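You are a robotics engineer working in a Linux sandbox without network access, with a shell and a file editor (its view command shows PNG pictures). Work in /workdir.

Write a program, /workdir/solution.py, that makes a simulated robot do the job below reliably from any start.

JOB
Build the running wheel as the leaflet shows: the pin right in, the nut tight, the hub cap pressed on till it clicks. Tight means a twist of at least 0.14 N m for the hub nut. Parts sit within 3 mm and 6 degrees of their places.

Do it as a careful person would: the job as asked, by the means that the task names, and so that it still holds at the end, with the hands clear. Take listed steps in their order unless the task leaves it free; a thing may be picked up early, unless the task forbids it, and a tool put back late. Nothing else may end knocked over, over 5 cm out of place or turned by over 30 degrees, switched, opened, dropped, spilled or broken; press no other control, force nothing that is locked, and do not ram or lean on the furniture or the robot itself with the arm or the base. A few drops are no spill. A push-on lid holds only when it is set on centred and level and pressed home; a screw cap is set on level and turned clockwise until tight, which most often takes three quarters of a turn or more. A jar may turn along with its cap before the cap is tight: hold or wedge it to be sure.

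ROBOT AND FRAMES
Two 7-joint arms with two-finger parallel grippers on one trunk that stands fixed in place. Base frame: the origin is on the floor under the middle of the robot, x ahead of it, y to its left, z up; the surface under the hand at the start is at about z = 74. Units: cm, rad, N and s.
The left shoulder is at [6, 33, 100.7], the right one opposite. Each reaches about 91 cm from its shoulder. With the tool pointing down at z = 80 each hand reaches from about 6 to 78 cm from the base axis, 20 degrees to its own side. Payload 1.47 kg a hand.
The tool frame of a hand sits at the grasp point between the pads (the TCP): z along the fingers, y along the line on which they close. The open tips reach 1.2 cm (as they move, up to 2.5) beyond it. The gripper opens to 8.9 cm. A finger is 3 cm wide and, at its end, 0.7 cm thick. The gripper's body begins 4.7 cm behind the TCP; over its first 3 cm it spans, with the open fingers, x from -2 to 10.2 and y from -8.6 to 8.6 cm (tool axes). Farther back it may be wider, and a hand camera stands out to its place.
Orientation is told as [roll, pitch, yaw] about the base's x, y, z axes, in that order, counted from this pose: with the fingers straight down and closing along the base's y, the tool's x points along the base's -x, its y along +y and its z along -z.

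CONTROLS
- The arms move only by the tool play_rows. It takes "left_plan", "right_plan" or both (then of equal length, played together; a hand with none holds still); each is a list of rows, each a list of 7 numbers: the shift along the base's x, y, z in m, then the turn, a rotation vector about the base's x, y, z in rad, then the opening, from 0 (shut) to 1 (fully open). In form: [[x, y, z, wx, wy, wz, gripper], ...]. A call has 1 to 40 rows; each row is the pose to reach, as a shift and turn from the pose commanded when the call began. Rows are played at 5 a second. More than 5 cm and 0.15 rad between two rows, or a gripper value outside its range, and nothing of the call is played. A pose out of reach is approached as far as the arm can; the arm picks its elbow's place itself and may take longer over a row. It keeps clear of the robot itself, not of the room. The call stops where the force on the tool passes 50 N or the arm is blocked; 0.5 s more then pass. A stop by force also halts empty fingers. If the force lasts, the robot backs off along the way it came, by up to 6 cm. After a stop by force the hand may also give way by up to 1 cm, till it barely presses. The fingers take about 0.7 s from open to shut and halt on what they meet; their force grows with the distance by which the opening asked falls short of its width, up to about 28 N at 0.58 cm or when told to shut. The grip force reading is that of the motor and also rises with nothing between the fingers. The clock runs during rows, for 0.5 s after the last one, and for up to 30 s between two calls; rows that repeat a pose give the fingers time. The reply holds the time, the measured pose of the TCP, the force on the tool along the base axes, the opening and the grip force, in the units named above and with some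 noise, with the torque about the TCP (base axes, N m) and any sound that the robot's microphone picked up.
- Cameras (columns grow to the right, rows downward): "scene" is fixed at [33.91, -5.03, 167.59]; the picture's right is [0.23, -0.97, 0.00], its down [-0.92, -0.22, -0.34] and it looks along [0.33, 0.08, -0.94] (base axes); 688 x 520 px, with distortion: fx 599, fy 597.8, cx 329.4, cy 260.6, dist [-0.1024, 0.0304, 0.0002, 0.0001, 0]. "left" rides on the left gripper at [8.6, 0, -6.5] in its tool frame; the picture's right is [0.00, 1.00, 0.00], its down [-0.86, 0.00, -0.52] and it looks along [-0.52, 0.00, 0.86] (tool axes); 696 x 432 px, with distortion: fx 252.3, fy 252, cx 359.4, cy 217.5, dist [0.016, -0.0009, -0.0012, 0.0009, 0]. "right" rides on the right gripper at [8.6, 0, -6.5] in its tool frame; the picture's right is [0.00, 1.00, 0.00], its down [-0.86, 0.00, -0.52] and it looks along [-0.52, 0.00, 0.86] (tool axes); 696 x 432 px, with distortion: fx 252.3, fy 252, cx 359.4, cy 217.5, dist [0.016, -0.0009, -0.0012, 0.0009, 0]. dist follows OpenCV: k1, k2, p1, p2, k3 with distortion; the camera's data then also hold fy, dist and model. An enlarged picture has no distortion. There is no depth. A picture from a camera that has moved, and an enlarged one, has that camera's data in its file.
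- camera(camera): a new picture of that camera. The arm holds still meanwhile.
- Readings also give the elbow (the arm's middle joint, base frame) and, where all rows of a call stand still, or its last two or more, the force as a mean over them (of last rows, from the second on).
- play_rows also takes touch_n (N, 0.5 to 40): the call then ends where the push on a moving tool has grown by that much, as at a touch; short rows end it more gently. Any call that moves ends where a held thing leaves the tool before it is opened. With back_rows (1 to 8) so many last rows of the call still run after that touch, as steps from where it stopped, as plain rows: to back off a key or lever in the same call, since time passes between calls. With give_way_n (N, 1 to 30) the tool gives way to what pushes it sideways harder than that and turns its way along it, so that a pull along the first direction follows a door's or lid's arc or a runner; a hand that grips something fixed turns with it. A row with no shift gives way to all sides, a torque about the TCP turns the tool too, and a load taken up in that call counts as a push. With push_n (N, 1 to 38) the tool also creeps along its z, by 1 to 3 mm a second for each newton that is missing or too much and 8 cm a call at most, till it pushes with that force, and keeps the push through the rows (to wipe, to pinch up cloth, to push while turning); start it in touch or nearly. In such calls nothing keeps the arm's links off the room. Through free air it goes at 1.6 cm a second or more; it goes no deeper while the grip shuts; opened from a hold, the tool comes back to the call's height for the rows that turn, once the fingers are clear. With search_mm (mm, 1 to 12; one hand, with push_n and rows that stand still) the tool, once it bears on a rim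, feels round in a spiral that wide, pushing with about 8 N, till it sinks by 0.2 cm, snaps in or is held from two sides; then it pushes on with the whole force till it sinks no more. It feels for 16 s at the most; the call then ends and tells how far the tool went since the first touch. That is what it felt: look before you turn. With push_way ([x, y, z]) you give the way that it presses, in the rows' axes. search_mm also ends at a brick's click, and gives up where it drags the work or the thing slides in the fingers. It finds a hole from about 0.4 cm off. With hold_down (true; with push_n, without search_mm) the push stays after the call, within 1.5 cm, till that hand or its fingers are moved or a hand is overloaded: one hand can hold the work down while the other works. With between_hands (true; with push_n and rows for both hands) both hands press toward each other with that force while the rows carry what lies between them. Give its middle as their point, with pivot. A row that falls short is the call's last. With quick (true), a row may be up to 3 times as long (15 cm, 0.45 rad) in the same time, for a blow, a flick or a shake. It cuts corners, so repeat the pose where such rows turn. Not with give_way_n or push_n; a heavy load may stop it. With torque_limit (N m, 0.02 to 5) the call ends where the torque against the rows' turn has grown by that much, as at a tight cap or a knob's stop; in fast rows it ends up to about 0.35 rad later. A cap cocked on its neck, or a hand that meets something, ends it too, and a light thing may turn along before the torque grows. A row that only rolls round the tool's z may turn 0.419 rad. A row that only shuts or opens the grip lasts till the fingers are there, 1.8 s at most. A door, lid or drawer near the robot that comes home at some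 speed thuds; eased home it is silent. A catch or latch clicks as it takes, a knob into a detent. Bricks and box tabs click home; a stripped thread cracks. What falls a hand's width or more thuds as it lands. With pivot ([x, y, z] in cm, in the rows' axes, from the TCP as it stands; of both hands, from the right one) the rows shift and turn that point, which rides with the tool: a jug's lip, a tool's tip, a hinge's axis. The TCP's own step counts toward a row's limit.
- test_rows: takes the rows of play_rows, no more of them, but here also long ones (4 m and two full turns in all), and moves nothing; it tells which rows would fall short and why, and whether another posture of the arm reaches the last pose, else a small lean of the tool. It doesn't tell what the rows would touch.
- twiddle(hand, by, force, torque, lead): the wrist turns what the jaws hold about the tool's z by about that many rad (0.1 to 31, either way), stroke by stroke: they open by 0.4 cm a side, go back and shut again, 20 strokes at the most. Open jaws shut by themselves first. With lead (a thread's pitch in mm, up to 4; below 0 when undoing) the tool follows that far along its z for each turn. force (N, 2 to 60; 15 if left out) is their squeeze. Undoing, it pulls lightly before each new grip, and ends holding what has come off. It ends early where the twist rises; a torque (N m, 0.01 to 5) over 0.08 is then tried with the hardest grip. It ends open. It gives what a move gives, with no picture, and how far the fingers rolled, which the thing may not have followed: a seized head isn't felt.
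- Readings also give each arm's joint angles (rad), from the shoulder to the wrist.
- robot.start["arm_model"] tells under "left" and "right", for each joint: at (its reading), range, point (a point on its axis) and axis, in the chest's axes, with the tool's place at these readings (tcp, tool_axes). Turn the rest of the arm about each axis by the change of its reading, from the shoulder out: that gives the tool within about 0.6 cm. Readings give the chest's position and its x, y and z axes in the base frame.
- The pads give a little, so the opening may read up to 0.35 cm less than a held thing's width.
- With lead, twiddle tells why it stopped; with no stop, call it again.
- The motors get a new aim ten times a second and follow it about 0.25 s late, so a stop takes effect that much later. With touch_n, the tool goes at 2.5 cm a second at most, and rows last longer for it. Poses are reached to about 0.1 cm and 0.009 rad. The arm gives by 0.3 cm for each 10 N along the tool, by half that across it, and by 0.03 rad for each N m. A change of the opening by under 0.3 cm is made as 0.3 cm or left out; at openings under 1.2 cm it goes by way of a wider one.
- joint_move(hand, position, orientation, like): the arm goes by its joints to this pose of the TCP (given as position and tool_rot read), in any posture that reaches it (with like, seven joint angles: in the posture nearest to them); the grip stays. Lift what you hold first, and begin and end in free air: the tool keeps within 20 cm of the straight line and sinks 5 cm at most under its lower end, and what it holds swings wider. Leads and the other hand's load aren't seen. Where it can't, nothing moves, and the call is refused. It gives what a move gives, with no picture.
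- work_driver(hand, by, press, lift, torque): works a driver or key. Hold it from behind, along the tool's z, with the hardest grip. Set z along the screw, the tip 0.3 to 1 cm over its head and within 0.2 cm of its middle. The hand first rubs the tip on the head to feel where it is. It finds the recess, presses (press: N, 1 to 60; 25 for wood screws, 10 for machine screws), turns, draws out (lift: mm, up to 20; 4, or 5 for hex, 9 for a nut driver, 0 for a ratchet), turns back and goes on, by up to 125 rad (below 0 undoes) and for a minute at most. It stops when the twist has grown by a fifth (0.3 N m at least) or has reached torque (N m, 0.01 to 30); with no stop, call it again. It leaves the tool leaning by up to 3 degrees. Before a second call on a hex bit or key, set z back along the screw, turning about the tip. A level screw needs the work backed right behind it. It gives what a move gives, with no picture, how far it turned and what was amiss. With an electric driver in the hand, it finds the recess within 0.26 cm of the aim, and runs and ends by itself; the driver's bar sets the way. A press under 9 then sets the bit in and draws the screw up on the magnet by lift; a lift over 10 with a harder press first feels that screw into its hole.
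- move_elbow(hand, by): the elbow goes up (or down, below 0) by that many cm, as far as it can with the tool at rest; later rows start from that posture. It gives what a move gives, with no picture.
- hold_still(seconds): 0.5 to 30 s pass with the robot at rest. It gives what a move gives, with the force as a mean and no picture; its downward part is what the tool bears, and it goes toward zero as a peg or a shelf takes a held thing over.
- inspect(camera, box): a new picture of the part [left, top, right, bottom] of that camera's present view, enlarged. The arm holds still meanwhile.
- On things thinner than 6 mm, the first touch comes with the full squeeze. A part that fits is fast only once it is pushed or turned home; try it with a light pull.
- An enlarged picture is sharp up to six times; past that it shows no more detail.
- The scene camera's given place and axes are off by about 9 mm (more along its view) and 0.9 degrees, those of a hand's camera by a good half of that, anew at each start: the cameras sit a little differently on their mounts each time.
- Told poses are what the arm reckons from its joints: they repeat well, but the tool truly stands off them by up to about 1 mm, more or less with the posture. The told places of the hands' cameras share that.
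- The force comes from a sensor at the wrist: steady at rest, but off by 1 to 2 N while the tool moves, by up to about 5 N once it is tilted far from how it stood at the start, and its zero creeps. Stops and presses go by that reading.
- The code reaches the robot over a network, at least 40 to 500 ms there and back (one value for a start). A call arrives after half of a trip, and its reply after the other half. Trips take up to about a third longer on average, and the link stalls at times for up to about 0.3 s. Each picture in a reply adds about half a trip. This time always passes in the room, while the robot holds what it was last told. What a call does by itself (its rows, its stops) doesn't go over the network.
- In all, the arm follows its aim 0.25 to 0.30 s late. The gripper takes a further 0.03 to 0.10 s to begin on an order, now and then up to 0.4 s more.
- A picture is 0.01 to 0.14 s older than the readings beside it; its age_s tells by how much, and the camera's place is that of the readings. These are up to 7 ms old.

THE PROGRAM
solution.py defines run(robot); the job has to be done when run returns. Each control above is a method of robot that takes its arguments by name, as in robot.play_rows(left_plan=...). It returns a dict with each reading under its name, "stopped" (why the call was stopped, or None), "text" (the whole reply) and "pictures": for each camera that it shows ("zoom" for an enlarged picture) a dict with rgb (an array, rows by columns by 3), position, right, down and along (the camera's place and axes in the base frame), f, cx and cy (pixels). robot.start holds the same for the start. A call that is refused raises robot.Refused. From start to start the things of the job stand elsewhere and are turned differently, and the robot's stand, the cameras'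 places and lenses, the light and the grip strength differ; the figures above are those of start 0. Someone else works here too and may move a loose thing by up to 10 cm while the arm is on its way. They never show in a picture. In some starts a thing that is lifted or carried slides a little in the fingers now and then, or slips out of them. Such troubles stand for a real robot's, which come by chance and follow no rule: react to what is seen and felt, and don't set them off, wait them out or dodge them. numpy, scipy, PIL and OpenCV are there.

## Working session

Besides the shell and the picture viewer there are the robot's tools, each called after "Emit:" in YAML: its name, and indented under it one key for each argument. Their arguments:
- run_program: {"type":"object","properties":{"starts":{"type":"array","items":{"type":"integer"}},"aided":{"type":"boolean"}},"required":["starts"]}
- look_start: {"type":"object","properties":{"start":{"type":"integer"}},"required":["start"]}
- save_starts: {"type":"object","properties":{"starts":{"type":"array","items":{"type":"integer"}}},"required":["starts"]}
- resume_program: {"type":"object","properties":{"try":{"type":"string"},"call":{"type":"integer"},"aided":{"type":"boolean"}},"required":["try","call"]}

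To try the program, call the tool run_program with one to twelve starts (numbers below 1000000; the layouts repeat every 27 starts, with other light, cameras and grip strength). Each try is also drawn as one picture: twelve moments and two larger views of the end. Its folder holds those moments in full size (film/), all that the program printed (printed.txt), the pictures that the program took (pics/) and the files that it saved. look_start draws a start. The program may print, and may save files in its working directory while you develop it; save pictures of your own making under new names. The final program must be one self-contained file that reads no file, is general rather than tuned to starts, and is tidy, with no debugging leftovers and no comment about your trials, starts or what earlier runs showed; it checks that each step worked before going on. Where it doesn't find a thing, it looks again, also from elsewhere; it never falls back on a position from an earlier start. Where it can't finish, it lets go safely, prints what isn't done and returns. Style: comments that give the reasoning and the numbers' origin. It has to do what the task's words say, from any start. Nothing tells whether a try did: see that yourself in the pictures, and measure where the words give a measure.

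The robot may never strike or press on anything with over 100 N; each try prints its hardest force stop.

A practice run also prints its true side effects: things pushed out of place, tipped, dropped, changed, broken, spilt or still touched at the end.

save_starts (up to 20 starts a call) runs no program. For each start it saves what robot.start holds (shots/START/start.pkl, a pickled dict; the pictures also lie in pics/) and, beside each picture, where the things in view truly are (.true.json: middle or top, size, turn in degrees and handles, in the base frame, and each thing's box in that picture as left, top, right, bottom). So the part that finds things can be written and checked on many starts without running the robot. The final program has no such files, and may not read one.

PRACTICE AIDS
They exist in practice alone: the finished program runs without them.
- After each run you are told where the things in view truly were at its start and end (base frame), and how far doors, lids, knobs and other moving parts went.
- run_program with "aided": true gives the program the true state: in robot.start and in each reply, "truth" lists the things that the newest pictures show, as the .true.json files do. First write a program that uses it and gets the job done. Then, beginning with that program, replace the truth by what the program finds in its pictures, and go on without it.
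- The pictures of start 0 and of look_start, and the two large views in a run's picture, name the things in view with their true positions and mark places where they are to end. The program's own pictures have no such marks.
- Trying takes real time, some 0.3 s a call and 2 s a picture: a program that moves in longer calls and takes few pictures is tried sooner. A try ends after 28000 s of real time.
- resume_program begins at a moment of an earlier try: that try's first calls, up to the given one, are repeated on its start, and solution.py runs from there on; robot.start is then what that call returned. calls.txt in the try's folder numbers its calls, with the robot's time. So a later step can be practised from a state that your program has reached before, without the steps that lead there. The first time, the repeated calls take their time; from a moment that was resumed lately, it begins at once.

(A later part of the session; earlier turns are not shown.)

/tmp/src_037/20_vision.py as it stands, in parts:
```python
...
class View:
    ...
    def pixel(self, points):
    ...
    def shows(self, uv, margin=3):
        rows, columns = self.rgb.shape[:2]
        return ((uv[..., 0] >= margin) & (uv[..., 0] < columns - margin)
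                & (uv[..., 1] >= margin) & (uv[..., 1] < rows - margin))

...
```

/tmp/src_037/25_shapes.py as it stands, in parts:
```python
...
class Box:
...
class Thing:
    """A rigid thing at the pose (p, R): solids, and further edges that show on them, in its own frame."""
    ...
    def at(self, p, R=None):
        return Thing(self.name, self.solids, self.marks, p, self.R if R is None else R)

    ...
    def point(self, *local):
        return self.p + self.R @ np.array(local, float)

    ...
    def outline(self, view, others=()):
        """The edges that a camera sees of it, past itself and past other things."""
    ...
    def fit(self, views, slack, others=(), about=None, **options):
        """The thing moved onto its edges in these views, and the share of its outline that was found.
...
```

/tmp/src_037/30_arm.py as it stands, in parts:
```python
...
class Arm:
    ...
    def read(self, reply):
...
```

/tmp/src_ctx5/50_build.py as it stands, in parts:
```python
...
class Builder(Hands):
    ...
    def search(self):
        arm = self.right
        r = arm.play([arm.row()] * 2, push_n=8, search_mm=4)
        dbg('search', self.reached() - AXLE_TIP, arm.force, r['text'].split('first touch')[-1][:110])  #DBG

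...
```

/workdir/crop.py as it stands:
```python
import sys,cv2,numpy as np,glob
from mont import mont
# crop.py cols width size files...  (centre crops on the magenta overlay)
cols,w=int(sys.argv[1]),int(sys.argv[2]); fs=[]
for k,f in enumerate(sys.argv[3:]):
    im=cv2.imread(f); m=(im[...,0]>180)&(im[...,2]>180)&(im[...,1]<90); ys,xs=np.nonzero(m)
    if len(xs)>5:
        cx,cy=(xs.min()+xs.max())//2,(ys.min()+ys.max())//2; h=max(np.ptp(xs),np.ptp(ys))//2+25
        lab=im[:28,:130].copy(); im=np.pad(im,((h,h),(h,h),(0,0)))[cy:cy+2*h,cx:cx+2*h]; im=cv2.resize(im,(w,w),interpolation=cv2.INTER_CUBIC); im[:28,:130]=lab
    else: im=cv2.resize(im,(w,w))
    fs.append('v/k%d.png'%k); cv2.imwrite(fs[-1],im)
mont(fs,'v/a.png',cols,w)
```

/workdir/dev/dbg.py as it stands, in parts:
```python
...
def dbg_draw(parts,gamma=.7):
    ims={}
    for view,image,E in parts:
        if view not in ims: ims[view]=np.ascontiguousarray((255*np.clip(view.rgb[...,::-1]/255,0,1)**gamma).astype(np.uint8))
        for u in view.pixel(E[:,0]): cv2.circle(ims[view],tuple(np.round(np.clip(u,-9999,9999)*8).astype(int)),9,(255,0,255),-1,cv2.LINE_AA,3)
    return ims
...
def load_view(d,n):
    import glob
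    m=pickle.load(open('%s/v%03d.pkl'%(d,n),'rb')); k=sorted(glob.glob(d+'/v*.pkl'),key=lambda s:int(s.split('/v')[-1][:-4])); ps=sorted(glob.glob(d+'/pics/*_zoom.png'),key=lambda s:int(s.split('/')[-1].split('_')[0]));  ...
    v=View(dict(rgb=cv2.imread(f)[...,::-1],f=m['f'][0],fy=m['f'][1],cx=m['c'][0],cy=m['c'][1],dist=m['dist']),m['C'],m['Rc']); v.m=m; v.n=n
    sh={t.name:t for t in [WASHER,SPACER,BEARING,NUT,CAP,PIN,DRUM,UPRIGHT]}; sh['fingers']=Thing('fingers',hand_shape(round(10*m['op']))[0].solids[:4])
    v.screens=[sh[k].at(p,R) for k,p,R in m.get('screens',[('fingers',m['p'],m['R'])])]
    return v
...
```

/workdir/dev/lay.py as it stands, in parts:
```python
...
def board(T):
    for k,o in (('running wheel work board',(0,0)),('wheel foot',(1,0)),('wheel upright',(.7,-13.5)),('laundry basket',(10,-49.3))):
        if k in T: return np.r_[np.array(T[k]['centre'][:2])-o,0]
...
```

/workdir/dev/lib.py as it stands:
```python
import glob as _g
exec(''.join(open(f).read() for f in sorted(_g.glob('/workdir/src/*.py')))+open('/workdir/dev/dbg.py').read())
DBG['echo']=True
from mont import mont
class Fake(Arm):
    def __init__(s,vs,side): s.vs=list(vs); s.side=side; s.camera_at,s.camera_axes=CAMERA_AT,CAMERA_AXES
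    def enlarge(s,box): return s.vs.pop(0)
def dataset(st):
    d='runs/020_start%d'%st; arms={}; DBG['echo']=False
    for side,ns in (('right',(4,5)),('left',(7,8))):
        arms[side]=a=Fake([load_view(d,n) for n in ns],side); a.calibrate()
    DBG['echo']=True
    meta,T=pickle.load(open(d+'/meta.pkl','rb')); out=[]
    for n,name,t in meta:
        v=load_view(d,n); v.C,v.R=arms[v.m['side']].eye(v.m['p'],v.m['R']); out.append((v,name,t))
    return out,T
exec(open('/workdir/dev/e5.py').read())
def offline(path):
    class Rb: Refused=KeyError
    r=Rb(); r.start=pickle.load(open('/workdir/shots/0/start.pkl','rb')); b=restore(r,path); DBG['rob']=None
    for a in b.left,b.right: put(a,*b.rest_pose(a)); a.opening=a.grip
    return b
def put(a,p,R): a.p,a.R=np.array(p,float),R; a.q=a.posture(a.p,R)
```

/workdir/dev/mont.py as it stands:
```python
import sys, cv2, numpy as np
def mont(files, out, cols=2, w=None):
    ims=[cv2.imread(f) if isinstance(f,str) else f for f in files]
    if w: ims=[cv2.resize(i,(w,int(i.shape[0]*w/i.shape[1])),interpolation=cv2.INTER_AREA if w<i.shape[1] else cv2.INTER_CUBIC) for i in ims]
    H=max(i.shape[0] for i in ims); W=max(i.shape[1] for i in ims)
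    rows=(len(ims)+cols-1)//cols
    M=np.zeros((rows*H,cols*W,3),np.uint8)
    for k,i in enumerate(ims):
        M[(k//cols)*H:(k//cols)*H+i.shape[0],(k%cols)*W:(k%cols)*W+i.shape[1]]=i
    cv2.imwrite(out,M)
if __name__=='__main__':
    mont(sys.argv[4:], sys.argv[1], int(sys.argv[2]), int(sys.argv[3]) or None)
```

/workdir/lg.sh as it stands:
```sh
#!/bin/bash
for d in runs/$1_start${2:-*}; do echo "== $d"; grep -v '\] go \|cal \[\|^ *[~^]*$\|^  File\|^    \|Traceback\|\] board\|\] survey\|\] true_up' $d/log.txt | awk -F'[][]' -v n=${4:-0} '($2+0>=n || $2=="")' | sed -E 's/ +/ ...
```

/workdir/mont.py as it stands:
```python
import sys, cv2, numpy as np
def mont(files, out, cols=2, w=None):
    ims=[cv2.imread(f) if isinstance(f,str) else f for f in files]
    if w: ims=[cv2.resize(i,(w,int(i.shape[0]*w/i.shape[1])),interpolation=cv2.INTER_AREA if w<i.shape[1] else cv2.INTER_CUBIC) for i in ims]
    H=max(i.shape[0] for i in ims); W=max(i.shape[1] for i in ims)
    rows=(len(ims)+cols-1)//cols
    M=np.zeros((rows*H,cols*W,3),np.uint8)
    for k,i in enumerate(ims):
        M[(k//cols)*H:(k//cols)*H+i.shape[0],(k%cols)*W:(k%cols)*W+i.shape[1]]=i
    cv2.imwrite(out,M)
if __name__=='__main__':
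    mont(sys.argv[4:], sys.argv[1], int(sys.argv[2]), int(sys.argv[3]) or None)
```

Emit:
run_program:
  starts: [2700,2704,2706,2707,2708,2711,2714,2715,2720,2722,2725,2726]
  aided: true

```text
start 2700: the program ran to its end; ended at 1435 s after 713 calls; force stops 0; side effects: none; picture: runs/037_start2700/film.png
truly, at the start (base frame, cm): wheel upright middle [63.7, -4.2, 79.8], turned -90.0 degrees; locking pin middle [47.1, -11.9, 74.6], turned -93.0 degrees; nylon washer middle [70.5, -12.2, 75.9], turned -90.0 degrees; nylon washer middle [70.5, -18.7, 75.9], turned -90.0 degrees; axle spacer middle [73.9, 11.4, 75.5], turned -72.0 degrees; ball bearing middle [64.5, -12.2, 76.0], turned -90.0 degrees; ball bearing middle [64.5, -18.7, 76.0], turned -90.0 degrees; wheel drum middle [64.1, 28.3, 78.0], turned -91.0 degrees; hub nut middle [57.0, -24.4, 75.6], turned -70.0 degrees; hub cap middle [48.8, -19.9, 75.7], turned 75.0 degrees; wheel foot middle [64.0, 9.3, 77.1], turned -90.0 degrees; running wheel work board middle [63.0, 9.3, 75.1], turned -90.0 degrees
truly, at the end (base frame, cm): wheel upright middle [65.8, 9.8, 83.1], turned -92.0 degrees; locking pin middle [69.0, 8.6, 77.7], turned -91.0 degrees; nylon washer middle [64.3, 9.8, 88.4], turned -91.0 degrees; axle spacer middle [67.2, 9.8, 88.4], turned -91.0 degrees; ball bearing middle [66.3, 9.8, 88.4], turned -92.0 degrees; ball bearing middle [64.9, 9.8, 88.4], turned -92.0 degrees; wheel drum middle [63.3, 9.9, 88.2], turned -89.0 degrees; hub nut middle [63.4, 9.9, 88.4], turned 88.0 degrees; hub cap middle [61.9, 9.9, 88.4], turned 89.0 degrees; blue t-shirt middle [73.2, -38.7, 77.5], its own corners (two of the hem, then the upper outer ends) [[65.5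, -39.4, 74.5], [72.7, -38.5, 74.5], [78.3, -48.8, 74.5], [67.8, -31.2, 74.5]], the middle of its top edge [81.8, -41.1, 74.9], 20% lying open

start 2704: the program ran to its end; ended at 1221 s after 695 calls; force stops 0; side effects: none; picture: runs/037_start2704/film.png
truly, at the start (base frame, cm): wheel upright middle [63.7, -9.2, 79.8], turned -90.0 degrees; locking pin middle [51.8, -11.3, 76.1], turned -90.0 degrees; nylon washer middle [70.5, -17.2, 75.9], turned -90.0 degrees; nylon washer middle [70.5, -23.7, 75.9], turned -90.0 degrees; axle spacer middle [74.7, 0.2, 75.5], turned 60.0 degrees; ball bearing middle [64.5, -17.2, 76.0], turned -90.0 degrees; ball bearing middle [64.5, -23.7, 76.0], turned -90.0 degrees; wheel drum middle [67.1, 24.8, 78.0], turned -13.0 degrees; hub nut middle [56.9, -25.4, 75.6], turned -4.0 degrees; hub cap middle [44.9, -23.8, 74.8], turned 96.0 degrees; wheel foot middle [64.0, 4.3, 77.1], turned -90.0 degrees; running wheel work board middle [63.0, 4.3, 75.1], turned -90.0 degrees
truly, at the end (base frame, cm): wheel upright middle [65.3, 4.5, 83.1], turned -91.0 degrees; locking pin middle [68.6, 3.3, 77.7], turned -91.0 degrees; nylon washer middle [67.5, 4.4, 88.5], turned -91.0 degrees; nylon washer middle [63.9, 4.5, 88.4], turned -90.0 degrees; axle spacer middle [66.7, 4.5, 88.5], turned -93.0 degrees; ball bearing middle [65.8, 4.4, 88.5], turned -90.0 degrees; ball bearing middle [64.5, 4.5, 88.4], turned -92.0 degrees; wheel drum middle [62.8, 4.5, 88.3], turned -92.0 degrees; hub nut middle [63.0, 4.5, 88.4], turned -96.0 degrees; hub cap middle [61.4, 4.5, 88.4], turned 89.0 degrees; running wheel work board middle [63.0, 4.3, 75.1], turned -90.0 degrees; wheel foot middle [64.6, 4.5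, 77.1], turned -91.0 degrees

start 2706: the program ran to its end; ended at 1183 s after 714 calls; force stops 0; side effects: none; picture: runs/037_start2706/film.png
truly, at the start (base frame, cm): wheel upright middle [68.7, 0.8, 79.8], turned -90.0 degrees; locking pin middle [50.6, -7.6, 74.6], turned 75.0 degrees; nylon washer middle [75.5, -7.2, 75.9], turned -90.0 degrees; nylon washer middle [75.5, -13.7, 75.9], turned -90.0 degrees; axle spacer middle [63.5, -7.2, 75.5], turned -90.0 degrees; ball bearing middle [69.5, -7.2, 76.0], turned -90.0 degrees; ball bearing middle [69.5, -13.7, 76.0], turned -90.0 degrees; wheel drum middle [65.7, 36.1, 78.0], turned -117.0 degrees; hub nut middle [65.3, -10.9, 75.6], turned -77.0 degrees; hub cap middle [54.7, -19.6, 75.7], turned -113.0 degrees; running wheel work board middle [68.0, 14.3, 75.1], turned -90.0 degrees; wheel foot middle [69.0, 14.3, 77.1], turned -90.0 degrees
truly, at the end (base frame, cm): wheel upright middle [67.9, 14.7, 83.1], turned -92.0 degrees; locking pin middle [71.1, 13.5, 77.7], turned -92.0 degrees; axle spacer middle [69.3, 14.6, 88.5], turned -94.0 degrees; ball bearing middle [67.0, 14.7, 88.4], turned -92.0 degrees; wheel drum middle [65.4, 14.8, 88.3], turned -86.0 degrees; hub nut middle [65.5, 14.8, 88.4], turned -93.0 degrees; hub cap middle [64.0, 14.8, 88.4], turned -91.0 degrees

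start 2707: the program ran to its end; ended at 1290 s after 690 calls; force stops 0; side effects: none; picture: runs/037_start2707/film.png
truly, at the start (base frame, cm): wheel upright middle [68.7, -9.2, 79.8], turned -90.0 degrees; locking pin middle [54.5, -16.6, 75.4], turned -33.0 degrees; nylon washer middle [75.5, -17.2, 75.9], turned -90.0 degrees; nylon washer middle [75.5, -23.7, 75.9], turned -90.0 degrees; axle spacer middle [80.6, -9.8, 75.5], turned 67.0 degrees; ball bearing middle [69.5, -17.2, 76.0], turned -90.0 degrees; ball bearing middle [69.5, -23.7, 76.0], turned -90.0 degrees; wheel drum middle [73.1, 26.9, 78.0], turned -167.0 degrees; hub nut middle [62.5, -29.4, 75.6], turned -77.0 degrees; hub cap middle [56.0, -31.6, 74.8], turned 92.0 degrees; running wheel work board middle [68.0, 4.3, 75.1], turned -90.0 degrees; wheel foot middle [69.0, 4.3, 77.1], turned -90.0 degrees
truly, at the end (base frame, cm): wheel upright middle [67.0, 4.7, 83.1], turned -92.0 degrees; locking pin middle [70.3, 3.5, 77.7], turned -91.0 degrees; nylon washer middle [65.7, 4.7, 88.4], turned -91.0 degrees; axle spacer middle [68.5, 4.7, 88.5], turned 92.0 degrees; ball bearing middle [66.2, 4.7, 88.4], turned -91.0 degrees; ball bearing middle [67.5, 4.7, 88.5], turned -92.0 degrees; wheel drum middle [64.6, 4.8, 88.3], turned 87.0 degrees; hub nut middle [64.7, 4.8, 88.4], turned -86.0 degrees; hub cap middle [63.1, 4.8, 88.4], turned -176.0 degrees; wheel foot middle [66.3, 4.8, 77.1], turned -92.0 degrees

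start 2708: the program ran to its end; ended at 1206 s after 682 calls; force stops 0; side effects: none; picture: runs/037_start2708/film.png
truly, at the start (base frame, cm): wheel upright middle [63.7, -4.2, 79.8], turned -90.0 degrees; locking pin middle [48.0, -10.1, 75.1], turned -128.0 degrees; nylon washer middle [70.5, -12.2, 75.9], turned -90.0 degrees; nylon washer middle [70.5, -18.7, 75.9], turned -90.0 degrees; axle spacer middle [76.2, -6.1, 75.5], turned -71.0 degrees; ball bearing middle [64.5, -12.2, 76.0], turned -90.0 degrees; ball bearing middle [64.5, -18.7, 76.0], turned -90.0 degrees; wheel drum middle [59.2, 30.6, 78.0], turned -108.0 degrees; hub nut middle [55.5, -26.2, 74.7], turned 32.0 degrees; hub cap middle [40.9, -19.9, 74.8], turned -137.0 degrees; wheel foot middle [64.0, 9.3, 77.1], turned -90.0 degrees; running wheel work board middle [63.0, 9.3, 75.1], turned -90.0 degrees
truly, at the end (base frame, cm): wheel upright middle [65.5, 9.5, 83.1], turned -92.0 degrees; locking pin middle [68.8, 8.2, 77.7], turned -91.0 degrees; nylon washer middle [67.8, 9.4, 88.5], turned -91.0 degrees; nylon washer middle [64.1, 9.5, 88.4], turned -91.0 degrees; ball bearing middle [64.7, 9.5, 88.4], turned -91.0 degrees; ball bearing middle [66.0, 9.5, 88.4], turned -92.0 degrees; wheel drum middle [63.1, 9.5, 88.3], turned -85.0 degrees; hub nut middle [63.2, 9.5, 88.4], turned 90.0 degrees; hub cap middle [61.7, 9.6, 88.4], turned -90.0 degrees; blue t-shirt middle [73.3, -38.7, 77.5], its own corners (two of the hem, then the upper outer ends) [[65.5, -39.4, 74.5], [72.7, -38.4, 74.5], [78.3, -48.8, 74.5], [67.9, -31.1, 74.5]], the middle of its top edge [81.8, -41.1, 74.9], 20% lying open

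start 2711: the program ran to its end; ended at 1239 s after 760 calls; force stops 0; side effects: none; picture: runs/037_start2711/film.png
truly, at the start (base frame, cm): wheel upright middle [68.7, 0.8, 79.8], turned -90.0 degrees; locking pin middle [55.2, -7.6, 75.4], turned 0.0 degrees; nylon washer middle [75.5, -7.2, 75.9], turned -90.0 degrees; nylon washer middle [75.5, -13.7, 75.9], turned -90.0 degrees; axle spacer middle [63.2, -4.0, 75.5], turned -13.0 degrees; ball bearing middle [69.5, -7.2, 76.0], turned -90.0 degrees; ball bearing middle [69.5, -13.7, 76.0], turned -90.0 degrees; wheel drum middle [69.0, 35.8, 78.0], turned -90.0 degrees; hub nut middle [60.6, -18.1, 75.6], turned -142.0 degrees; hub cap middle [39.9, -10.8, 74.8], turned -179.0 degrees; blue t-shirt middle [78.2, -33.7, 77.5], its own corners (two of the hem, then the upper outer ends) [[70.5, -34.4, 74.5], [77.7, -33.5, 74.5], [83.3, -43.8, 74.5], [72.8, -26.2, 74.5]], the middle of its top edge [86.8, -36.1, 74.9], 20% lying open
truly, at the end (base frame, cm): wheel upright middle [67.7, 14.5, 83.2], turned -91.0 degrees; locking pin middle [70.9, 13.3, 77.7], turned -90.0 degrees; nylon washer middle [66.2, 14.5, 88.4], turned -92.0 degrees; axle spacer middle [69.1, 14.4, 88.4], turned -92.0 degrees; ball bearing middle [68.1, 14.4, 88.5], turned -89.0 degrees; wheel drum middle [65.2, 14.5, 88.3], turned -89.0 degrees; hub nut middle [65.3, 14.5, 88.4], turned -90.0 degrees; hub cap middle [63.8, 14.5, 88.4], turned 87.0 degrees

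start 2714: the program ran to its end; ended at 1209 s after 762 calls; force stops 0; side effects: none; picture: runs/037_start2714/film.png
truly, at the start (base frame, cm): wheel upright middle [63.7, -4.2, 79.8], turned -90.0 degrees; locking pin middle [47.9, -12.0, 75.1], turned -108.0 degrees; nylon washer middle [70.5, -12.2, 75.9], turned -90.0 degrees; nylon washer middle [70.5, -18.7, 75.9], turned -90.0 degrees; axle spacer middle [79.4, -6.1, 74.8], turned 96.0 degrees; ball bearing middle [64.5, -12.2, 76.0], turned -90.0 degrees; ball bearing middle [64.5, -18.7, 76.0], turned -90.0 degrees; wheel drum middle [67.0, 31.5, 78.0], turned -124.0 degrees; hub nut middle [63.2, -23.2, 75.6], turned 179.0 degrees; hub cap middle [53.0, -24.1, 75.7], turned -106.0 degrees; running wheel work board middle [63.0, 9.3, 75.1], turned -90.0 degrees; wheel foot middle [64.0, 9.3, 77.1], turned -90.0 degrees; blue t-shirt middle [73.2, -38.7, 77.5], its own corners (two of the hem, then the upper outer ends) [[65.5, -39.4, 74.5], [72.7, -38.5, 74.5], [78.3, -48.8, 74.5], [67.8, -31.2, 74.5]], the middle of its top edge [81.8, -41.1, 74.9], 20% lying open
truly, at the end (base frame, cm): wheel upright middle [65.6, 9.5, 83.1], turned -91.0 degrees; locking pin middle [68.8, 8.3, 77.7], turned -91.0 degrees; nylon washer middle [67.8, 9.5, 88.5], turned -91.0 degrees; axle spacer middle [67.0, 9.5, 88.5], turned 88.0 degrees; ball bearing middle [66.0, 9.5, 88.4], turned -92.0 degrees; ball bearing middle [64.7, 9.5, 88.4], turned -91.0 degrees; wheel drum middle [63.1, 9.5, 88.3], turned 80.0 degrees; hub nut middle [63.2, 9.5, 88.4], turned 89.0 degrees; hub cap middle [61.7, 9.6, 88.4], turned -91.0 degrees; blue t-shirt middle [73.2, -38.7, 77.5], its own corners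 (two of the hem, then the upper outer ends) [[65.5, -39.4, 74.5], [72.7, -38.5, 74.5], [78.3, -48.8, 74.5], [67.8, -31.2, 74.5]], the middle of its top edge [81.8, -41.1, 74.9], 20% lying open

start 2715: the program ran to its end; ended at 1335 s after 728 calls; force stops 0; side effects: none; picture: runs/037_start2715/film.png
truly, at the start (base frame, cm): wheel upright middle [63.7, -4.2, 79.8], turned -90.0 degrees; locking pin middle [48.8, -7.1, 75.3], turned -141.0 degrees; nylon washer middle [70.5, -12.2, 75.9], turned -90.0 degrees; nylon washer middle [70.5, -18.7, 75.9], turned -90.0 degrees; axle spacer middle [79.3, 4.2, 74.8], turned 96.0 degrees; ball bearing middle [64.5, -12.2, 76.0], turned -90.0 degrees; ball bearing middle [64.5, -18.7, 76.0], turned -90.0 degrees; wheel drum middle [63.5, 28.4, 78.0], turned 93.0 degrees; hub nut middle [56.3, -14.5, 75.6], turned -115.0 degrees; hub cap middle [50.9, -25.9, 74.9], turned 8.0 degrees; wheel foot middle [64.0, 9.3, 77.1], turned -90.0 degrees; running wheel work board middle [63.0, 9.3, 75.1], turned -90.0 degrees; blue t-shirt middle [73.3, -38.7, 77.5], its own corners (two of the hem, then the upper outer ends) [[65.5, -39.4, 74.5], [72.7, -38.4, 74.5], [78.3, -48.8, 74.5], [67.9, -31.1, 74.5]], the middle of its top edge [81.8, -41.1, 74.9], 20% lying open; laundry basket middle [73.0, -40.0, 78.0], turned -90.0 degrees
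truly, at the end (base frame, cm): wheel upright middle [65.4, 9.4, 83.2], turned -91.0 degrees; locking pin middle [68.7, 8.1, 77.7], turned -91.0 degrees; nylon washer middle [64.0, 9.4, 88.4], turned -90.0 degrees; nylon washer middle [67.7, 9.3, 88.5], turned -90.0 degrees; axle spacer middle [66.9, 9.3, 88.5], turned 97.0 degrees; ball bearing middle [64.6, 9.4, 88.4], turned -90.0 degrees; ball bearing middle [65.9, 9.3, 88.4], turned -89.0 degrees; wheel drum middle [63.0, 9.4, 88.3], turned 92.0 degrees; hub nut middle [63.1, 9.4, 88.4], turned -91.0 degrees; hub cap middle [61.5, 9.4, 88.4], turned -91.0 degrees; blue t-shirt middle [73.3, -38.7, 77.5], its own corners (two of the hem, then the upper outer ends) [[65.5, -39.4, 74.5], [72.7, -38.4, 74.5], [78.3, -48.8, 74.5], [67.9, -31.1, 74.5]], the middle of its top edge [81.8, -41.1, 74.9], 20% lying open

start 2720: the program ran to its end; ended at 373 s after 250 calls; force stops 0; side effects: none; picture: runs/037_start2720/film.png
truly, at the start (base frame, cm): wheel upright middle [68.7, -9.2, 79.8], turned -90.0 degrees; locking pin middle [52.6, -9.2, 75.2], turned -23.0 degrees; nylon washer middle [75.5, -17.2, 75.9], turned -90.0 degrees; nylon washer middle [75.5, -23.7, 75.9], turned -90.0 degrees; axle spacer middle [63.4, -14.3, 75.5], turned -12.0 degrees; ball bearing middle [69.5, -17.2, 76.0], turned -90.0 degrees; ball bearing middle [69.5, -23.7, 76.0], turned -90.0 degrees; wheel drum middle [65.3, 26.2, 78.0], turned -14.0 degrees; hub nut middle [59.2, -18.9, 75.6], turned 124.0 degrees; hub cap middle [47.0, -25.6, 74.8], turned 143.0 degrees; blue t-shirt middle [78.3, -43.7, 77.5], its own corners (two of the hem, then the upper outer ends) [[70.5, -44.4, 74.5],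 [77.7, -43.4, 74.5], [83.4, -53.8, 74.5], [72.9, -36.1, 74.5]], the middle of its top edge [86.8, -46.1, 74.9], 20% lying open; laundry basket middle [78.0, -45.0, 78.0], turned -90.0 degrees; running wheel work board middle [68.0, 4.3, 75.1], turned -90.0 degrees
truly, at the end (base frame, cm): wheel upright middle [66.2, 4.5, 83.2], turned -90.0 degrees; locking pin middle [52.6, -9.2, 75.2], turned -23.0 degrees; nylon washer middle [75.5, -17.2, 75.9], turned -90.0 degrees; nylon washer middle [75.5, -23.7, 75.9], turned -90.0 degrees; axle spacer middle [63.4, -14.3, 75.5], turned -12.0 degrees; ball bearing middle [69.5, -17.2, 76.0], turned -90.0 degrees; ball bearing middle [69.5, -23.7, 76.0], turned -90.0 degrees; wheel drum middle [65.3, 26.2, 78.0], turned -14.0 degrees; hub nut middle [59.2, -18.9, 75.6], turned 124.0 degrees; hub cap middle [47.0, -25.6, 74.8], turned 143.0 degrees; wheel foot middle [65.4, 4.4, 77.1], turned -90.0 degrees
Stopped: the fingers met something on the way to the pin. Not done: the pin right in; the washer on the axle; the spacer on the axle; the bearing on the axle; the drum on the axle; the bearing on the axle; the washer on the axle; the nut tight; the hub cap clicked on.

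start 2722: the program ran to its end; ended at 1269 s after 693 calls; force stops 0; side effects: none; picture: runs/037_start2722/film.png
truly, at the start (base frame, cm): wheel upright middle [68.7, -4.2, 79.8], turned -90.0 degrees; locking pin middle [50.9, -7.0, 74.6], turned -109.0 degrees; nylon washer middle [75.5, -12.2, 75.9], turned -90.0 degrees; nylon washer middle [75.5, -18.7, 75.9], turned -90.0 degrees; axle spacer middle [81.3, -2.4, 75.5], turned -15.0 degrees; ball bearing middle [69.5, -12.2, 76.0], turned -90.0 degrees; ball bearing middle [69.5, -18.7, 76.0], turned -90.0 degrees; wheel drum middle [63.8, 30.5, 78.0], turned 168.0 degrees; hub nut middle [71.3, -23.3, 75.6], turned 136.0 degrees; hub cap middle [57.7, -23.9, 75.7], turned -125.0 degrees; running wheel work board middle [68.0, 9.3, 75.1], turned -90.0 degrees; wheel foot middle [69.0, 9.3, 77.1], turned -90.0 degrees
truly, at the end (base frame, cm): wheel upright middle [68.7, 9.5, 83.1], turned -91.0 degrees; locking pin middle [72.0, 8.3, 77.7], turned -91.0 degrees; nylon washer middle [70.9, 9.5, 88.5], turned -90.0 degrees; nylon washer middle [67.3, 9.5, 88.4], turned -91.0 degrees; axle spacer middle [70.1, 9.5, 88.5], turned -92.0 degrees; ball bearing middle [69.2, 9.5, 88.4], turned -91.0 degrees; ball bearing middle [67.9, 9.5, 88.4], turned -91.0 degrees; wheel drum middle [66.2, 9.6, 88.3], turned 88.0 degrees; hub nut middle [66.4, 9.6, 88.4], turned 89.0 degrees; hub cap middle [64.8, 9.6, 88.4], turned -90.0 degrees

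start 2725: the program ran to its end; ended at 1389 s after 755 calls; force stops 0; side effects: none; picture: runs/037_start2725/film.png
truly, at the start (base frame, cm): wheel upright middle [68.7, -4.2, 79.8], turned -90.0 degrees; locking pin middle [46.3, -7.8, 74.6], turned -100.0 degrees; nylon washer middle [75.5, -12.2, 75.9], turned -90.0 degrees; nylon washer middle [75.5, -18.7, 75.9], turned -90.0 degrees; axle spacer middle [78.1, 11.5, 75.5], turned 167.0 degrees; ball bearing middle [69.5, -12.2, 76.0], turned -90.0 degrees; ball bearing middle [69.5, -18.7, 76.0], turned -90.0 degrees; wheel drum middle [63.9, 31.3, 78.0], turned -77.0 degrees; hub nut middle [65.0, -18.0, 75.6], turned -118.0 degrees; hub cap middle [51.6, -25.1, 74.8], turned -71.0 degrees; running wheel work board middle [68.0, 9.3, 75.1], turned -90.0 degrees; wheel foot middle [69.0, 9.3, 77.1], turned -90.0 degrees
truly, at the end (base frame, cm): wheel upright middle [68.8, 9.8, 83.1], turned -91.0 degrees; locking pin middle [72.1, 8.5, 77.7], turned -91.0 degrees; nylon washer middle [71.0, 9.7, 88.5], turned -91.0 degrees; ball bearing middle [68.0, 9.8, 88.4], turned -91.0 degrees; ball bearing middle [69.3, 9.7, 88.4], turned -93.0 degrees; wheel drum middle [66.3, 9.8, 88.3], turned -90.0 degrees; hub nut middle [66.4, 9.8, 88.4], turned -91.0 degrees; hub cap middle [64.9, 9.8, 88.4], turned -91.0 degrees

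start 2726: the program ran to its end; ended at 1326 s after 739 calls; force stops 0; side effects: none; picture: runs/037_start2726/film.png
truly, at the start (base frame, cm): wheel upright middle [68.7, -4.2, 79.8], turned -90.0 degrees; locking pin middle [54.9, -11.6, 75.5], turned -107.0 degrees; nylon washer middle [75.5, -12.2, 75.9], turned -90.0 degrees; nylon washer middle [75.5, -18.7, 75.9], turned -90.0 degrees; axle spacer middle [81.6, -9.6, 75.5], turned -4.0 degrees; ball bearing middle [69.5, -12.2, 76.0], turned -90.0 degrees; ball bearing middle [69.5, -18.7, 76.0], turned -90.0 degrees; wheel drum middle [69.0, 30.8, 78.0], turned -90.0 degrees; hub nut middle [60.5, -25.8, 74.9], turned 15.0 degrees; hub cap middle [50.1, -21.6, 74.8], turned 122.0 degrees; running wheel work board middle [68.0, 9.3, 75.1], turned -90.0 degrees; wheel foot middle [69.0, 9.3, 77.1], turned -90.0 degrees
truly, at the end (base frame, cm): wheel upright middle [68.8, 9.4, 83.1], turned -91.0 degrees; locking pin middle [72.1, 8.3, 77.7], turned -91.0 degrees; nylon washer middle [71.1, 9.4, 88.5], turned -90.0 degrees; axle spacer middle [70.3, 9.4, 88.5], turned -92.0 degrees; ball bearing middle [68.0, 9.4, 88.4], turned -91.0 degrees; ball bearing middle [69.3, 9.4, 88.4], turned -91.0 degrees; wheel drum middle [66.4, 9.5, 88.3], turned -87.0 degrees; hub nut middle [66.5, 9.5, 88.4], turned -89.0 degrees; hub cap middle [65.0, 9.5, 88.4], turned 89.0 degrees
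```

```bash
cd /workdir; cat > tb.sh <<'E'
#!/bin/bash
# troubles and key figures of a run
for d in runs/$1_start*; do echo "== ${d#*start} $(grep -c 'heard:.*snap' $d/moves.txt) snap, $(grep -c 'thud' $d/moves.txt) thud, $(grep -c 'crack' $d/moves.txt) crack; home: $(grep -E '\] (home|nut home)' $d/log.txt | awk '{printf "%s ", ($2=="nut")?"N"$4:$4}') pin $(grep 'pin pushed' $d/log.txt | awk '{printf "%s ",$4}') cap $(grep -E '\] (cap|press) ' $d/log.txt | awk '{printf "%s ",$3}') rem $(grep -c remedy $d/log.txt)"; grep 'TROUBLE\|nudge\|NUTTEST\|again' $d/log.txt | sed -E 's/ +/ /g; s/TROUBLE //' | cut -c1-${2:-130} | head -${3:-8}; done
E
chmod +x tb.sh; ./tb.sh 037 220 6
```

```text
== 2700 1 snap, 1 thud, 0 crack; home: 0.01 -0.02 1.27 -0.02 -0.09 1.08 0.04 0.05 N-0.10  pin 0.22  cap 12 18 24 18 24 28  rem 2
[101] nudge pin [-1. 0. 0.] 0 90 0.30
[161] the right arm was stopped on its way: stopped (right hand): the held thing left the tool; the commanded pose is now the measured one
== 2704 1 snap, 0 thud, 0 crack; home: -0.01 -0.01 1.07 -0.03 -0.09 1.52 -0.28 -0.27 N-0.13  pin 0.17  cap 12 18  rem 2
[547] the nut slipped out of the fingers
[632] NUTTEST [0. 0.15 0.24 0.23 0.22 0.22 0.22 0.19 0.21 0.18 0.18 0.18 0.16 0.17 0.14 0.15 0.15 0.13 0.13 0.13 0.1 0.11 0.1 ]
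[634] again the twist at the wrist rose to the torque asked for
== 2706 1 snap, 0 thud, 0 crack; home: -0.02 0.01 1.23 -0.01 -0.10 1.20 -0.25 -0.20 N-0.12  pin 0.29  cap 12 18 24 18 24 28  rem 2
== 2707 1 snap, 0 thud, 0 crack; home: 0.01 -0.04 1.46 0.64 -0.03 -0.09 1.30 0.40 -0.25 -0.20 N-0.10  pin 0.18  cap 12 18 24 18 24 28  rem 2
== 2708 1 snap, 0 thud, 0 crack; home: -0.00 -0.01 1.75 1.22 -0.00 -0.05 1.64 0.95 -0.17 -0.23 N-0.14  pin 0.19  cap 12 18 24  rem 4
== 2711 1 snap, 0 thud, 0 crack; home: -0.00 -0.01 0.38 0.03 -0.08 0.92 -0.20 -0.22 N-0.11  pin 0.20  cap 12 18 24  rem 3
[180] the fingers did not close on the washer
[208] the right arm was stopped on its way: stopped (right hand): the held thing left the tool; the commanded pose is now the measured one
[231] the fingers met something on the way to the washer
== 2714 1 snap, 0 thud, 0 crack; home: -0.00 -0.03 0.78 0.01 -0.06 0.63 -0.21 -0.21 N-0.13  pin 0.20  cap 12 18  rem 3
[87] the pin slipped out of the fingers
[200] the right arm was stopped on its way: stopped (right hand): the held thing left the tool; the commanded pose is now the measured one
[224] no free way for the right arm to [51. 9. 85.]
== 2715 1 snap, 0 thud, 0 crack; home: -0.01 -0.00 0.79 -0.03 -0.10 0.93 -0.23 -0.21 N-0.14  pin 0.19  cap 12  rem 2
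== 2720 0 snap, 0 thud, 0 crack; home:  pin  cap  rem 0
[128] the fingers met something on the way to the pin
[141] the fingers met something on the way to the pin
[154] the fingers met something on the way to the pin
[167] the fingers met something on the way to the pin
[180] the fingers met something on the way to the pin
[193] the fingers met something on the way to the pin
== 2722 1 snap, 0 thud, 0 crack; home: -0.00 -0.00 1.71 0.02 -0.08 0.63 -0.25 -0.20 N-0.13  pin 0.14  cap 12 18  rem 3
[360] the fingers met something on the way to the drum
== 2725 1 snap, 0 thud, 0 crack; home: 0.01 -0.03 1.57 -0.05 -0.13 0.61 -0.17 -0.23 N-0.14  pin 0.29  cap 12 18 24  rem 2
[395] the drum slipped out of the fingers
[547] the right arm was stopped on its way: stopped (right hand): the held thing left the tool; the commanded pose is now the measured one
[611] the fingers did not close on the nut
== 2726 1 snap, 0 thud, 0 crack; home: 0.02 -0.03 1.54 -0.01 -0.09 0.60 -0.26 -0.23 N-0.13  pin 0.10  cap 12 18  rem 3
[533] the fingers did not close on the washer
[552] the right arm was stopped on its way: stopped (right hand): the held thing left the tool; the commanded pose is now the measured one
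```

```bash
cd /workdir; ./lg.sh 037 2720 170 70 | head -24; grep -E '^\[(12[3-8])\]' runs/037_start2720/moves.txt | sed -E 's/ +/ /g; s/ T\[.*\] q/ q/; s/Lp.*LF\[[^]]*\]/ /' | cut -c1-250; rm -f v/a.png; python3 crop.py 2 700 runs/037_start2720/f124.jpg runs/037_start2720/film/*_1[01]*.png 2>&1 | tail -1; ls runs/037_start2720/film runs/037_start2720/f1[0-3]*.jpg | head -30
```

```text
== runs/037_start2720
[74] socket 1 0 [-0.1 0.06 3.09] [ 0. -0.3 -0.6]
[78] socket -1 0 [ 0.07 -0.01 -0.16] [ 0.4 -0.1 -0.8]
[80] slid [-3. 0. 0.]
[82] SAVED s1
[89] examine pin [ 55.28 -10.37 75.88] tilt 77.0 yaw -23.2 share 0.79 err [-0.1 0.02 -0.02] (13 yaw -23.0)
[89] grip pin z [-0.21 0.09 -0.97] y [-0.39 -0.92 0. ] depth 0.40 gap 1.40
[94] steady upright [69.26 4.48 75.83] tilt 0.1 yaw 0.2 share 0.79 err [-0.04 0.06 -0.07] (90 yaw -90.0)
[100] held [-0.94 0.09 5.27]
[106] stand upright [69.31 4.36 75.79] tilt 0.7 yaw 0.3 share 0.87 err [ 0.06 0.02 -0.09] (90 yaw -90.0)
[106] [-0.54 0.41 0.3 ]
[110] advance -5.80 3 short 1.39 [-0.6 -0.5 -0.2]
[120] tip [0.02 0.03 0.07] 0.84 [62.25 4.46 88.46]
[121] grip pin z [-0.21 0.09 -0.97] y [-0.39 -0.92 0. ] depth 0.40 gap 1.40
[125] above pin [ 55.26 -10.32 75.87] tilt 77.0 yaw -23.4 share 0.74 err [-0.11 0.08 -0.03] (13 yaw -23.0)
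[128] TROUBLE the fingers met something on the way to the pin
[134] examine pin [ 55.26 -10.4 75.76] tilt 77.2 yaw -23.3 share 0.72 err [-0.11 -0. -0.13] (13 yaw -23.0)
[134] grip pin z [-0.15 0.06 -0.99] y [-0.4 -0.92 -0. ] depth 0.40 gap 1.40
[138] above pin [ 55.19 -10.27 75.75] tilt 77.2 yaw -23.2 share 0.62 err [-0.19 0.12 -0.13] (13 yaw -23.0)
[141] TROUBLE the fingers met something on the way to the pin
[147] examine pin [ 55.28 -10.37 75.94] tilt 76.6 yaw -23.2 share 0.80 err [-0.09 0.02 0.01] (13 yaw -23.0)
[147] grip pin z [-0.2 0.09 -0.98] y [-0.39 -0.92 -0. ] depth 0.40 gap 1.40
[151] above pin [ 55.31 -10.34 75.93] tilt 76.6 yaw -23.3 share 0.84 err [-0.05 0.06 0.01] (13 yaw -23.0)
[154] TROUBLE the fingers met something on the way to the pin
[123] 195.8 r p[ 56.97 -11.03 84.77] z[-0.21 0.09 -0.97] y[-0.39 -0.92 -0. ] op 2.96 F[0.1 0. 0.4] q[0.34 0.53 0.01 1.64 0.17 1.14 0.67] el[24.29, -26.39, 123.29]  
[124] 197.0 r p[ 56.87 -11.07 84.69] z[-0.21 0.09 -0.97] y[-0.39 -0.92 0. ] op 2.96 F[ 0.13 -0.09 0.04] q[0.34 0.53 0.01 1.65 0.17 1.13 0.67] el[24.19, -26.4, 123.3]  
[126] 198.7 r p[ 56.17 -10.74 81.26] z[-0.2 0.09 -0.97] y[-0.4 -0.92 -0. ] op 2.96 F[ 0.2 -0.3 0.1] q[0.35 0.56 0.01 1.71 0.18 1.04 0.67] el[24.79, -26.09, 122.68]  
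[127] 201.0 r p[ 55.65 -10.37 78.96] z[-0.2 0.09 -0.98] y[-0.39 -0.92 -0. ] op 2.96 F[-0.2 -0.4 0.4] q[0.36 0.59 0.02 1.74 0.18 0.98 0.67] el[25.3, -25.7, 122.21]  stopped in row 4 (right hand): the force on the tool changed by as much as was asked; 
[128] 202.2 r p[ 56.85 -11.16 84.65] z[-0.21 0.09 -0.97] y[-0.4 -0.92 0. ] op 2.96 F[-0.1 -0.3 0.1] q[0.34 0.53 0.01 1.65 0.17 1.14 0.67] el[24.3, -26.51, 123.32]  
TypeError: 'NoneType' object is not subscriptable
runs/037_start2720/f103.jpg
runs/037_start2720/f106.jpg
runs/037_start2720/f117.jpg
runs/037_start2720/f120.jpg
runs/037_start2720/f125.jpg
runs/037_start2720/f131.jpg
runs/037_start2720/f134.jpg
runs/037_start2720/f138.jpg

runs/037_start2720/film:
00_0s.png
01_24s.png
02_43s.png
03_68s.png
04_91s.png
05_108s.png
06_136s.png
07_162s.png
08_208s.png
09_259s.png
10_306s.png
11_373s.png
```

```bash
cd /workdir; rm -f v/a.png; python3 crop.py 2 700 runs/037_start2720/f125.jpg runs/037_start2720/f131.jpg 2>&1 | tail -1; grep -E '^\[(127|140|153|166|179|192)\]' runs/037_start2720/moves.txt | cut -c1-50
```

```text
[127] 201.0 r p[ 55.65 -10.37  78.96] z[-0.2   0.0
[140] 218.7 r p[ 55.52 -10.36  78.88] z[-0.15  0.0
[153] 236.2 r p[ 55.65 -10.51  78.82] z[-0.2   0.0
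[166] 254.2 r p[ 55.68 -10.55  78.78] z[-0.2   0.0
[179] 272.4 r p[ 55.48 -10.28  78.86] z[-0.14  0.0
[192] 290.5 r p[ 55.7  -10.45  78.83] z[-0.19  0.0
```

View /workdir/v/a.png

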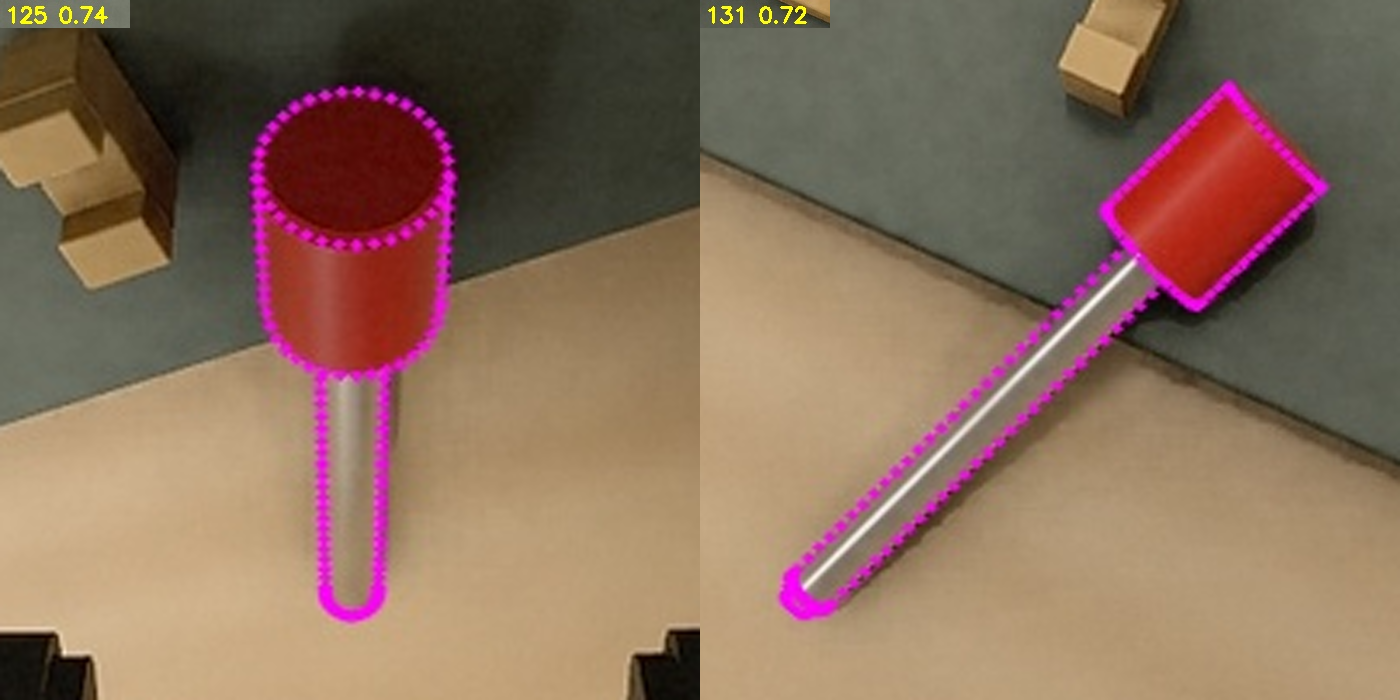

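```bash
cd /workdir; cat > /tmp/fx.py <<'E'
import sys,glob; sys.path.insert(0,'/workdir/dev')
from lib import *
d='/workdir/runs/037_start2720'; b=offline(d+'/s1.pkl'); print(b.board.p,b.board.R[:,0])
fx=b.fixed[2]; k=0
for n in 125,131,134,138:
    v=load_view(d,n); t=Thing('f',fx.solids[-2:],p=fx.p,R=fx.R)
    im=dbg_draw([(v,None,t.outline(v))])[v]; cv2.imwrite('/tmp/fx%d.png'%k,im); k+=1
E
python3 /tmp/fx.py; rm -f v/a.png; python3 crop.py 2 600 /tmp/fx0.png /tmp/fx1.png /tmp/fx2.png /tmp/fx3.png | tail -1
```

```text
[67.94  4.38 74.9 ] [ 1. -0.  0.]
```

View /workdir/v/a.png

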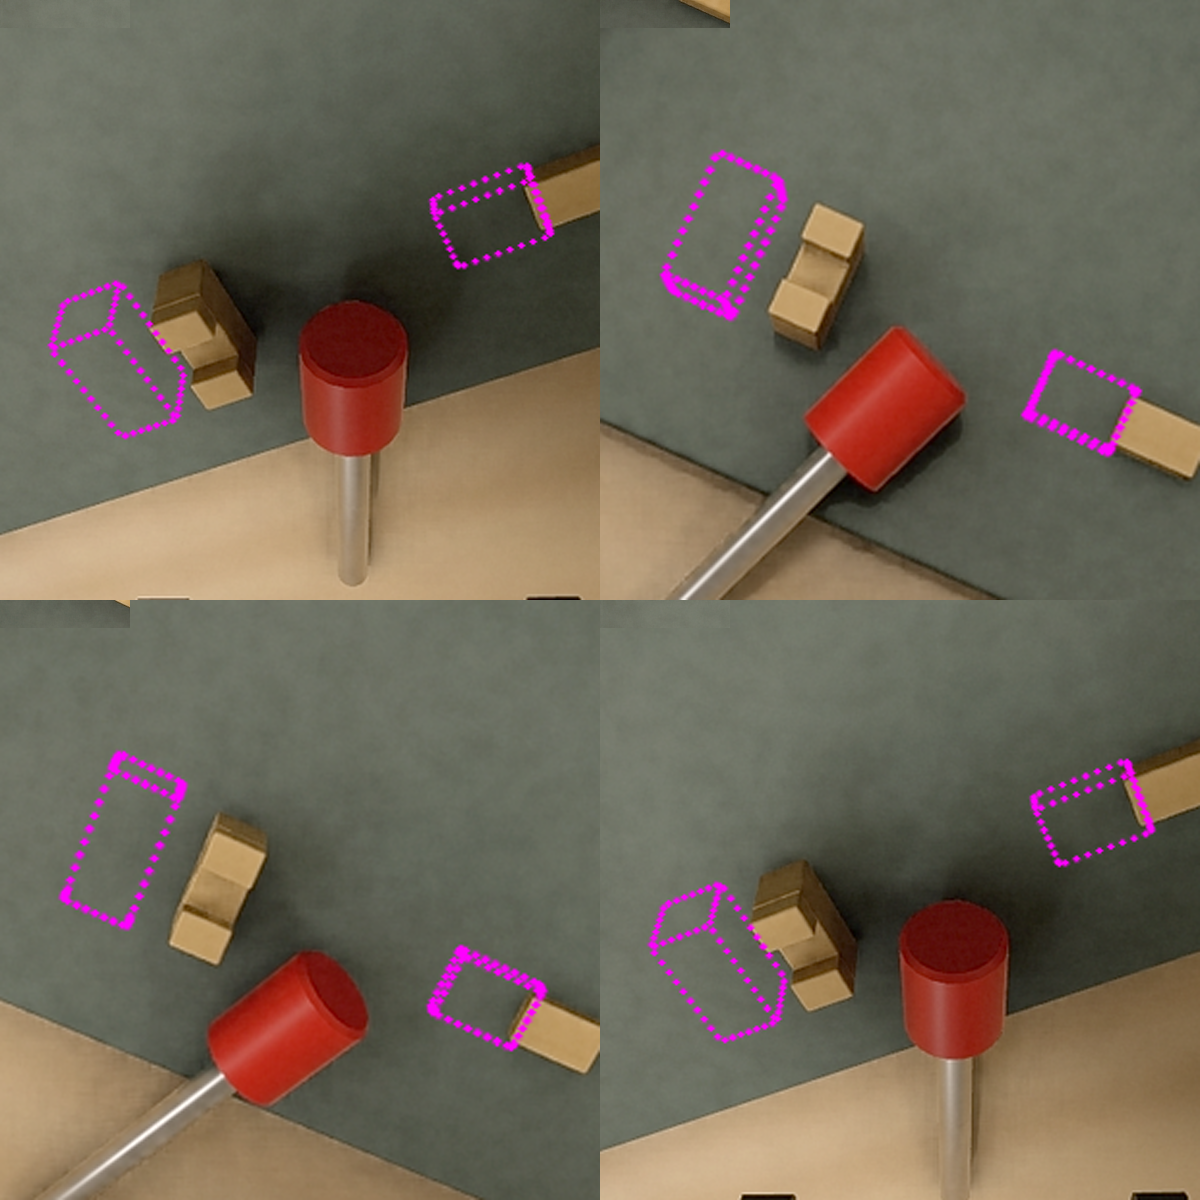

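```bash
cd /workdir; cat > /tmp/fx.py <<'E'
import sys,glob,re; sys.path.insert(0,'/workdir/dev')
from lib import *
FORK=Thing('fork',[Box((-.95,.95),(-.4,.4),(0,1.1))]+[Box((s*.35,s*.95),(-.4,.4),(0,1.6)) for s in(-1,1)])
BL=Thing('bl',[Box((-.5,.5),(-.7,.7),(0,.4))])
for d in sorted(glob.glob('/workdir/runs/037_start*')):
    b=offline(d+'/s1.pkl'); B=b.board; o=[]
    n=int(re.search(r'\[(\d+)\] examine pin',open(d+'/log.txt').read())[1]); vs=[k for k in sorted(int(f.split('/v')[-1][:-4]) for f in glob.glob(d+'/v*.pkl')) if k<=n][-2:]
    views=[load_view(d,k) for k in vs]
    for t,p in (FORK,(-11.2,-12.7,0)),(BL,(-11.2,-18.9,0)):
        vv=[v for v in views if v.shows(v.pixel(B.point(*p)[None]))[0]]
        if vv:
            f,s=t.at(B.point(*p),B.R).fit(vv,[1,1,.3 if len(vv)>1 else .01,0,0,3],sweep=[1.5,1.5,0]); o.append('%s %s %.2f n%d'%(t.name,(f.p-B.p)@B.R,s,len(vv)))
            if d.endswith('2720') and t is FORK:
                for k,im in enumerate(dbg_draw([(v,None,f.outline(v)) for v in vv]).values()): cv2.imwrite('/tmp/fx%d.png'%k,im)
    print(d[-4:],B.p[:2],o)
E
python3 /tmp/fx.py; rm -f v/a.png; python3 crop.py 2 600 /tmp/fx0.png /tmp/fx1.png | tail -1
```

```text
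2700 [62.91  9.16] ['bl [-11.2  -18.64   0.  ] 0.67 n2']
2704 [62.77  4.31] ['fork [-10.98 -12.88  -0.06] 0.47 n2', 'bl [-11.18 -18.93  -0.34] 0.50 n2']
2706 [66.65 14.27] ['fork [-12.48 -12.59   0.01] 0.36 n2', 'bl [-10.02 -18.68   0.27] 0.53 n2']
2707 [67.97  4.21] ['fork [-11.13 -12.91  -0.08] 0.57 n2', 'bl [-11.07 -18.72   0.14] 0.56 n2']
2708 [62.81  9.21] ['bl [-11.17 -18.72  -0.03] 0.58 n2']
2711 [67.79 14.29] ['fork [-10.93 -13.04  -0.37] 0.57 n2', 'bl [-10.87 -18.95   0.41] 0.56 n2']
2714 [62.77  9.26] ['bl [-10.89 -18.74  -0.  ] 0.67 n2']
2715 [62.77  9.25] ['fork [-11.22 -12.93  -0.  ] 0.69 n1', 'bl [-11.18 -18.68  -0.09] 0.64 n2']
2720 [67.94  4.38] ['fork [-11.24 -12.94  -0.33] 0.61 n2', 'bl [-11.31 -18.8    0.01] 0.61 n2']
2722 [67.91  9.21] ['bl [-11.29 -18.73   0.06] 0.65 n2']
2725 [67.79  9.26] []
2726 [67.85  9.06] ['fork [-11.2  -12.81  -0.16] 0.62 n2', 'bl [-11.25 -18.61   0.03] 0.52 n2']
```

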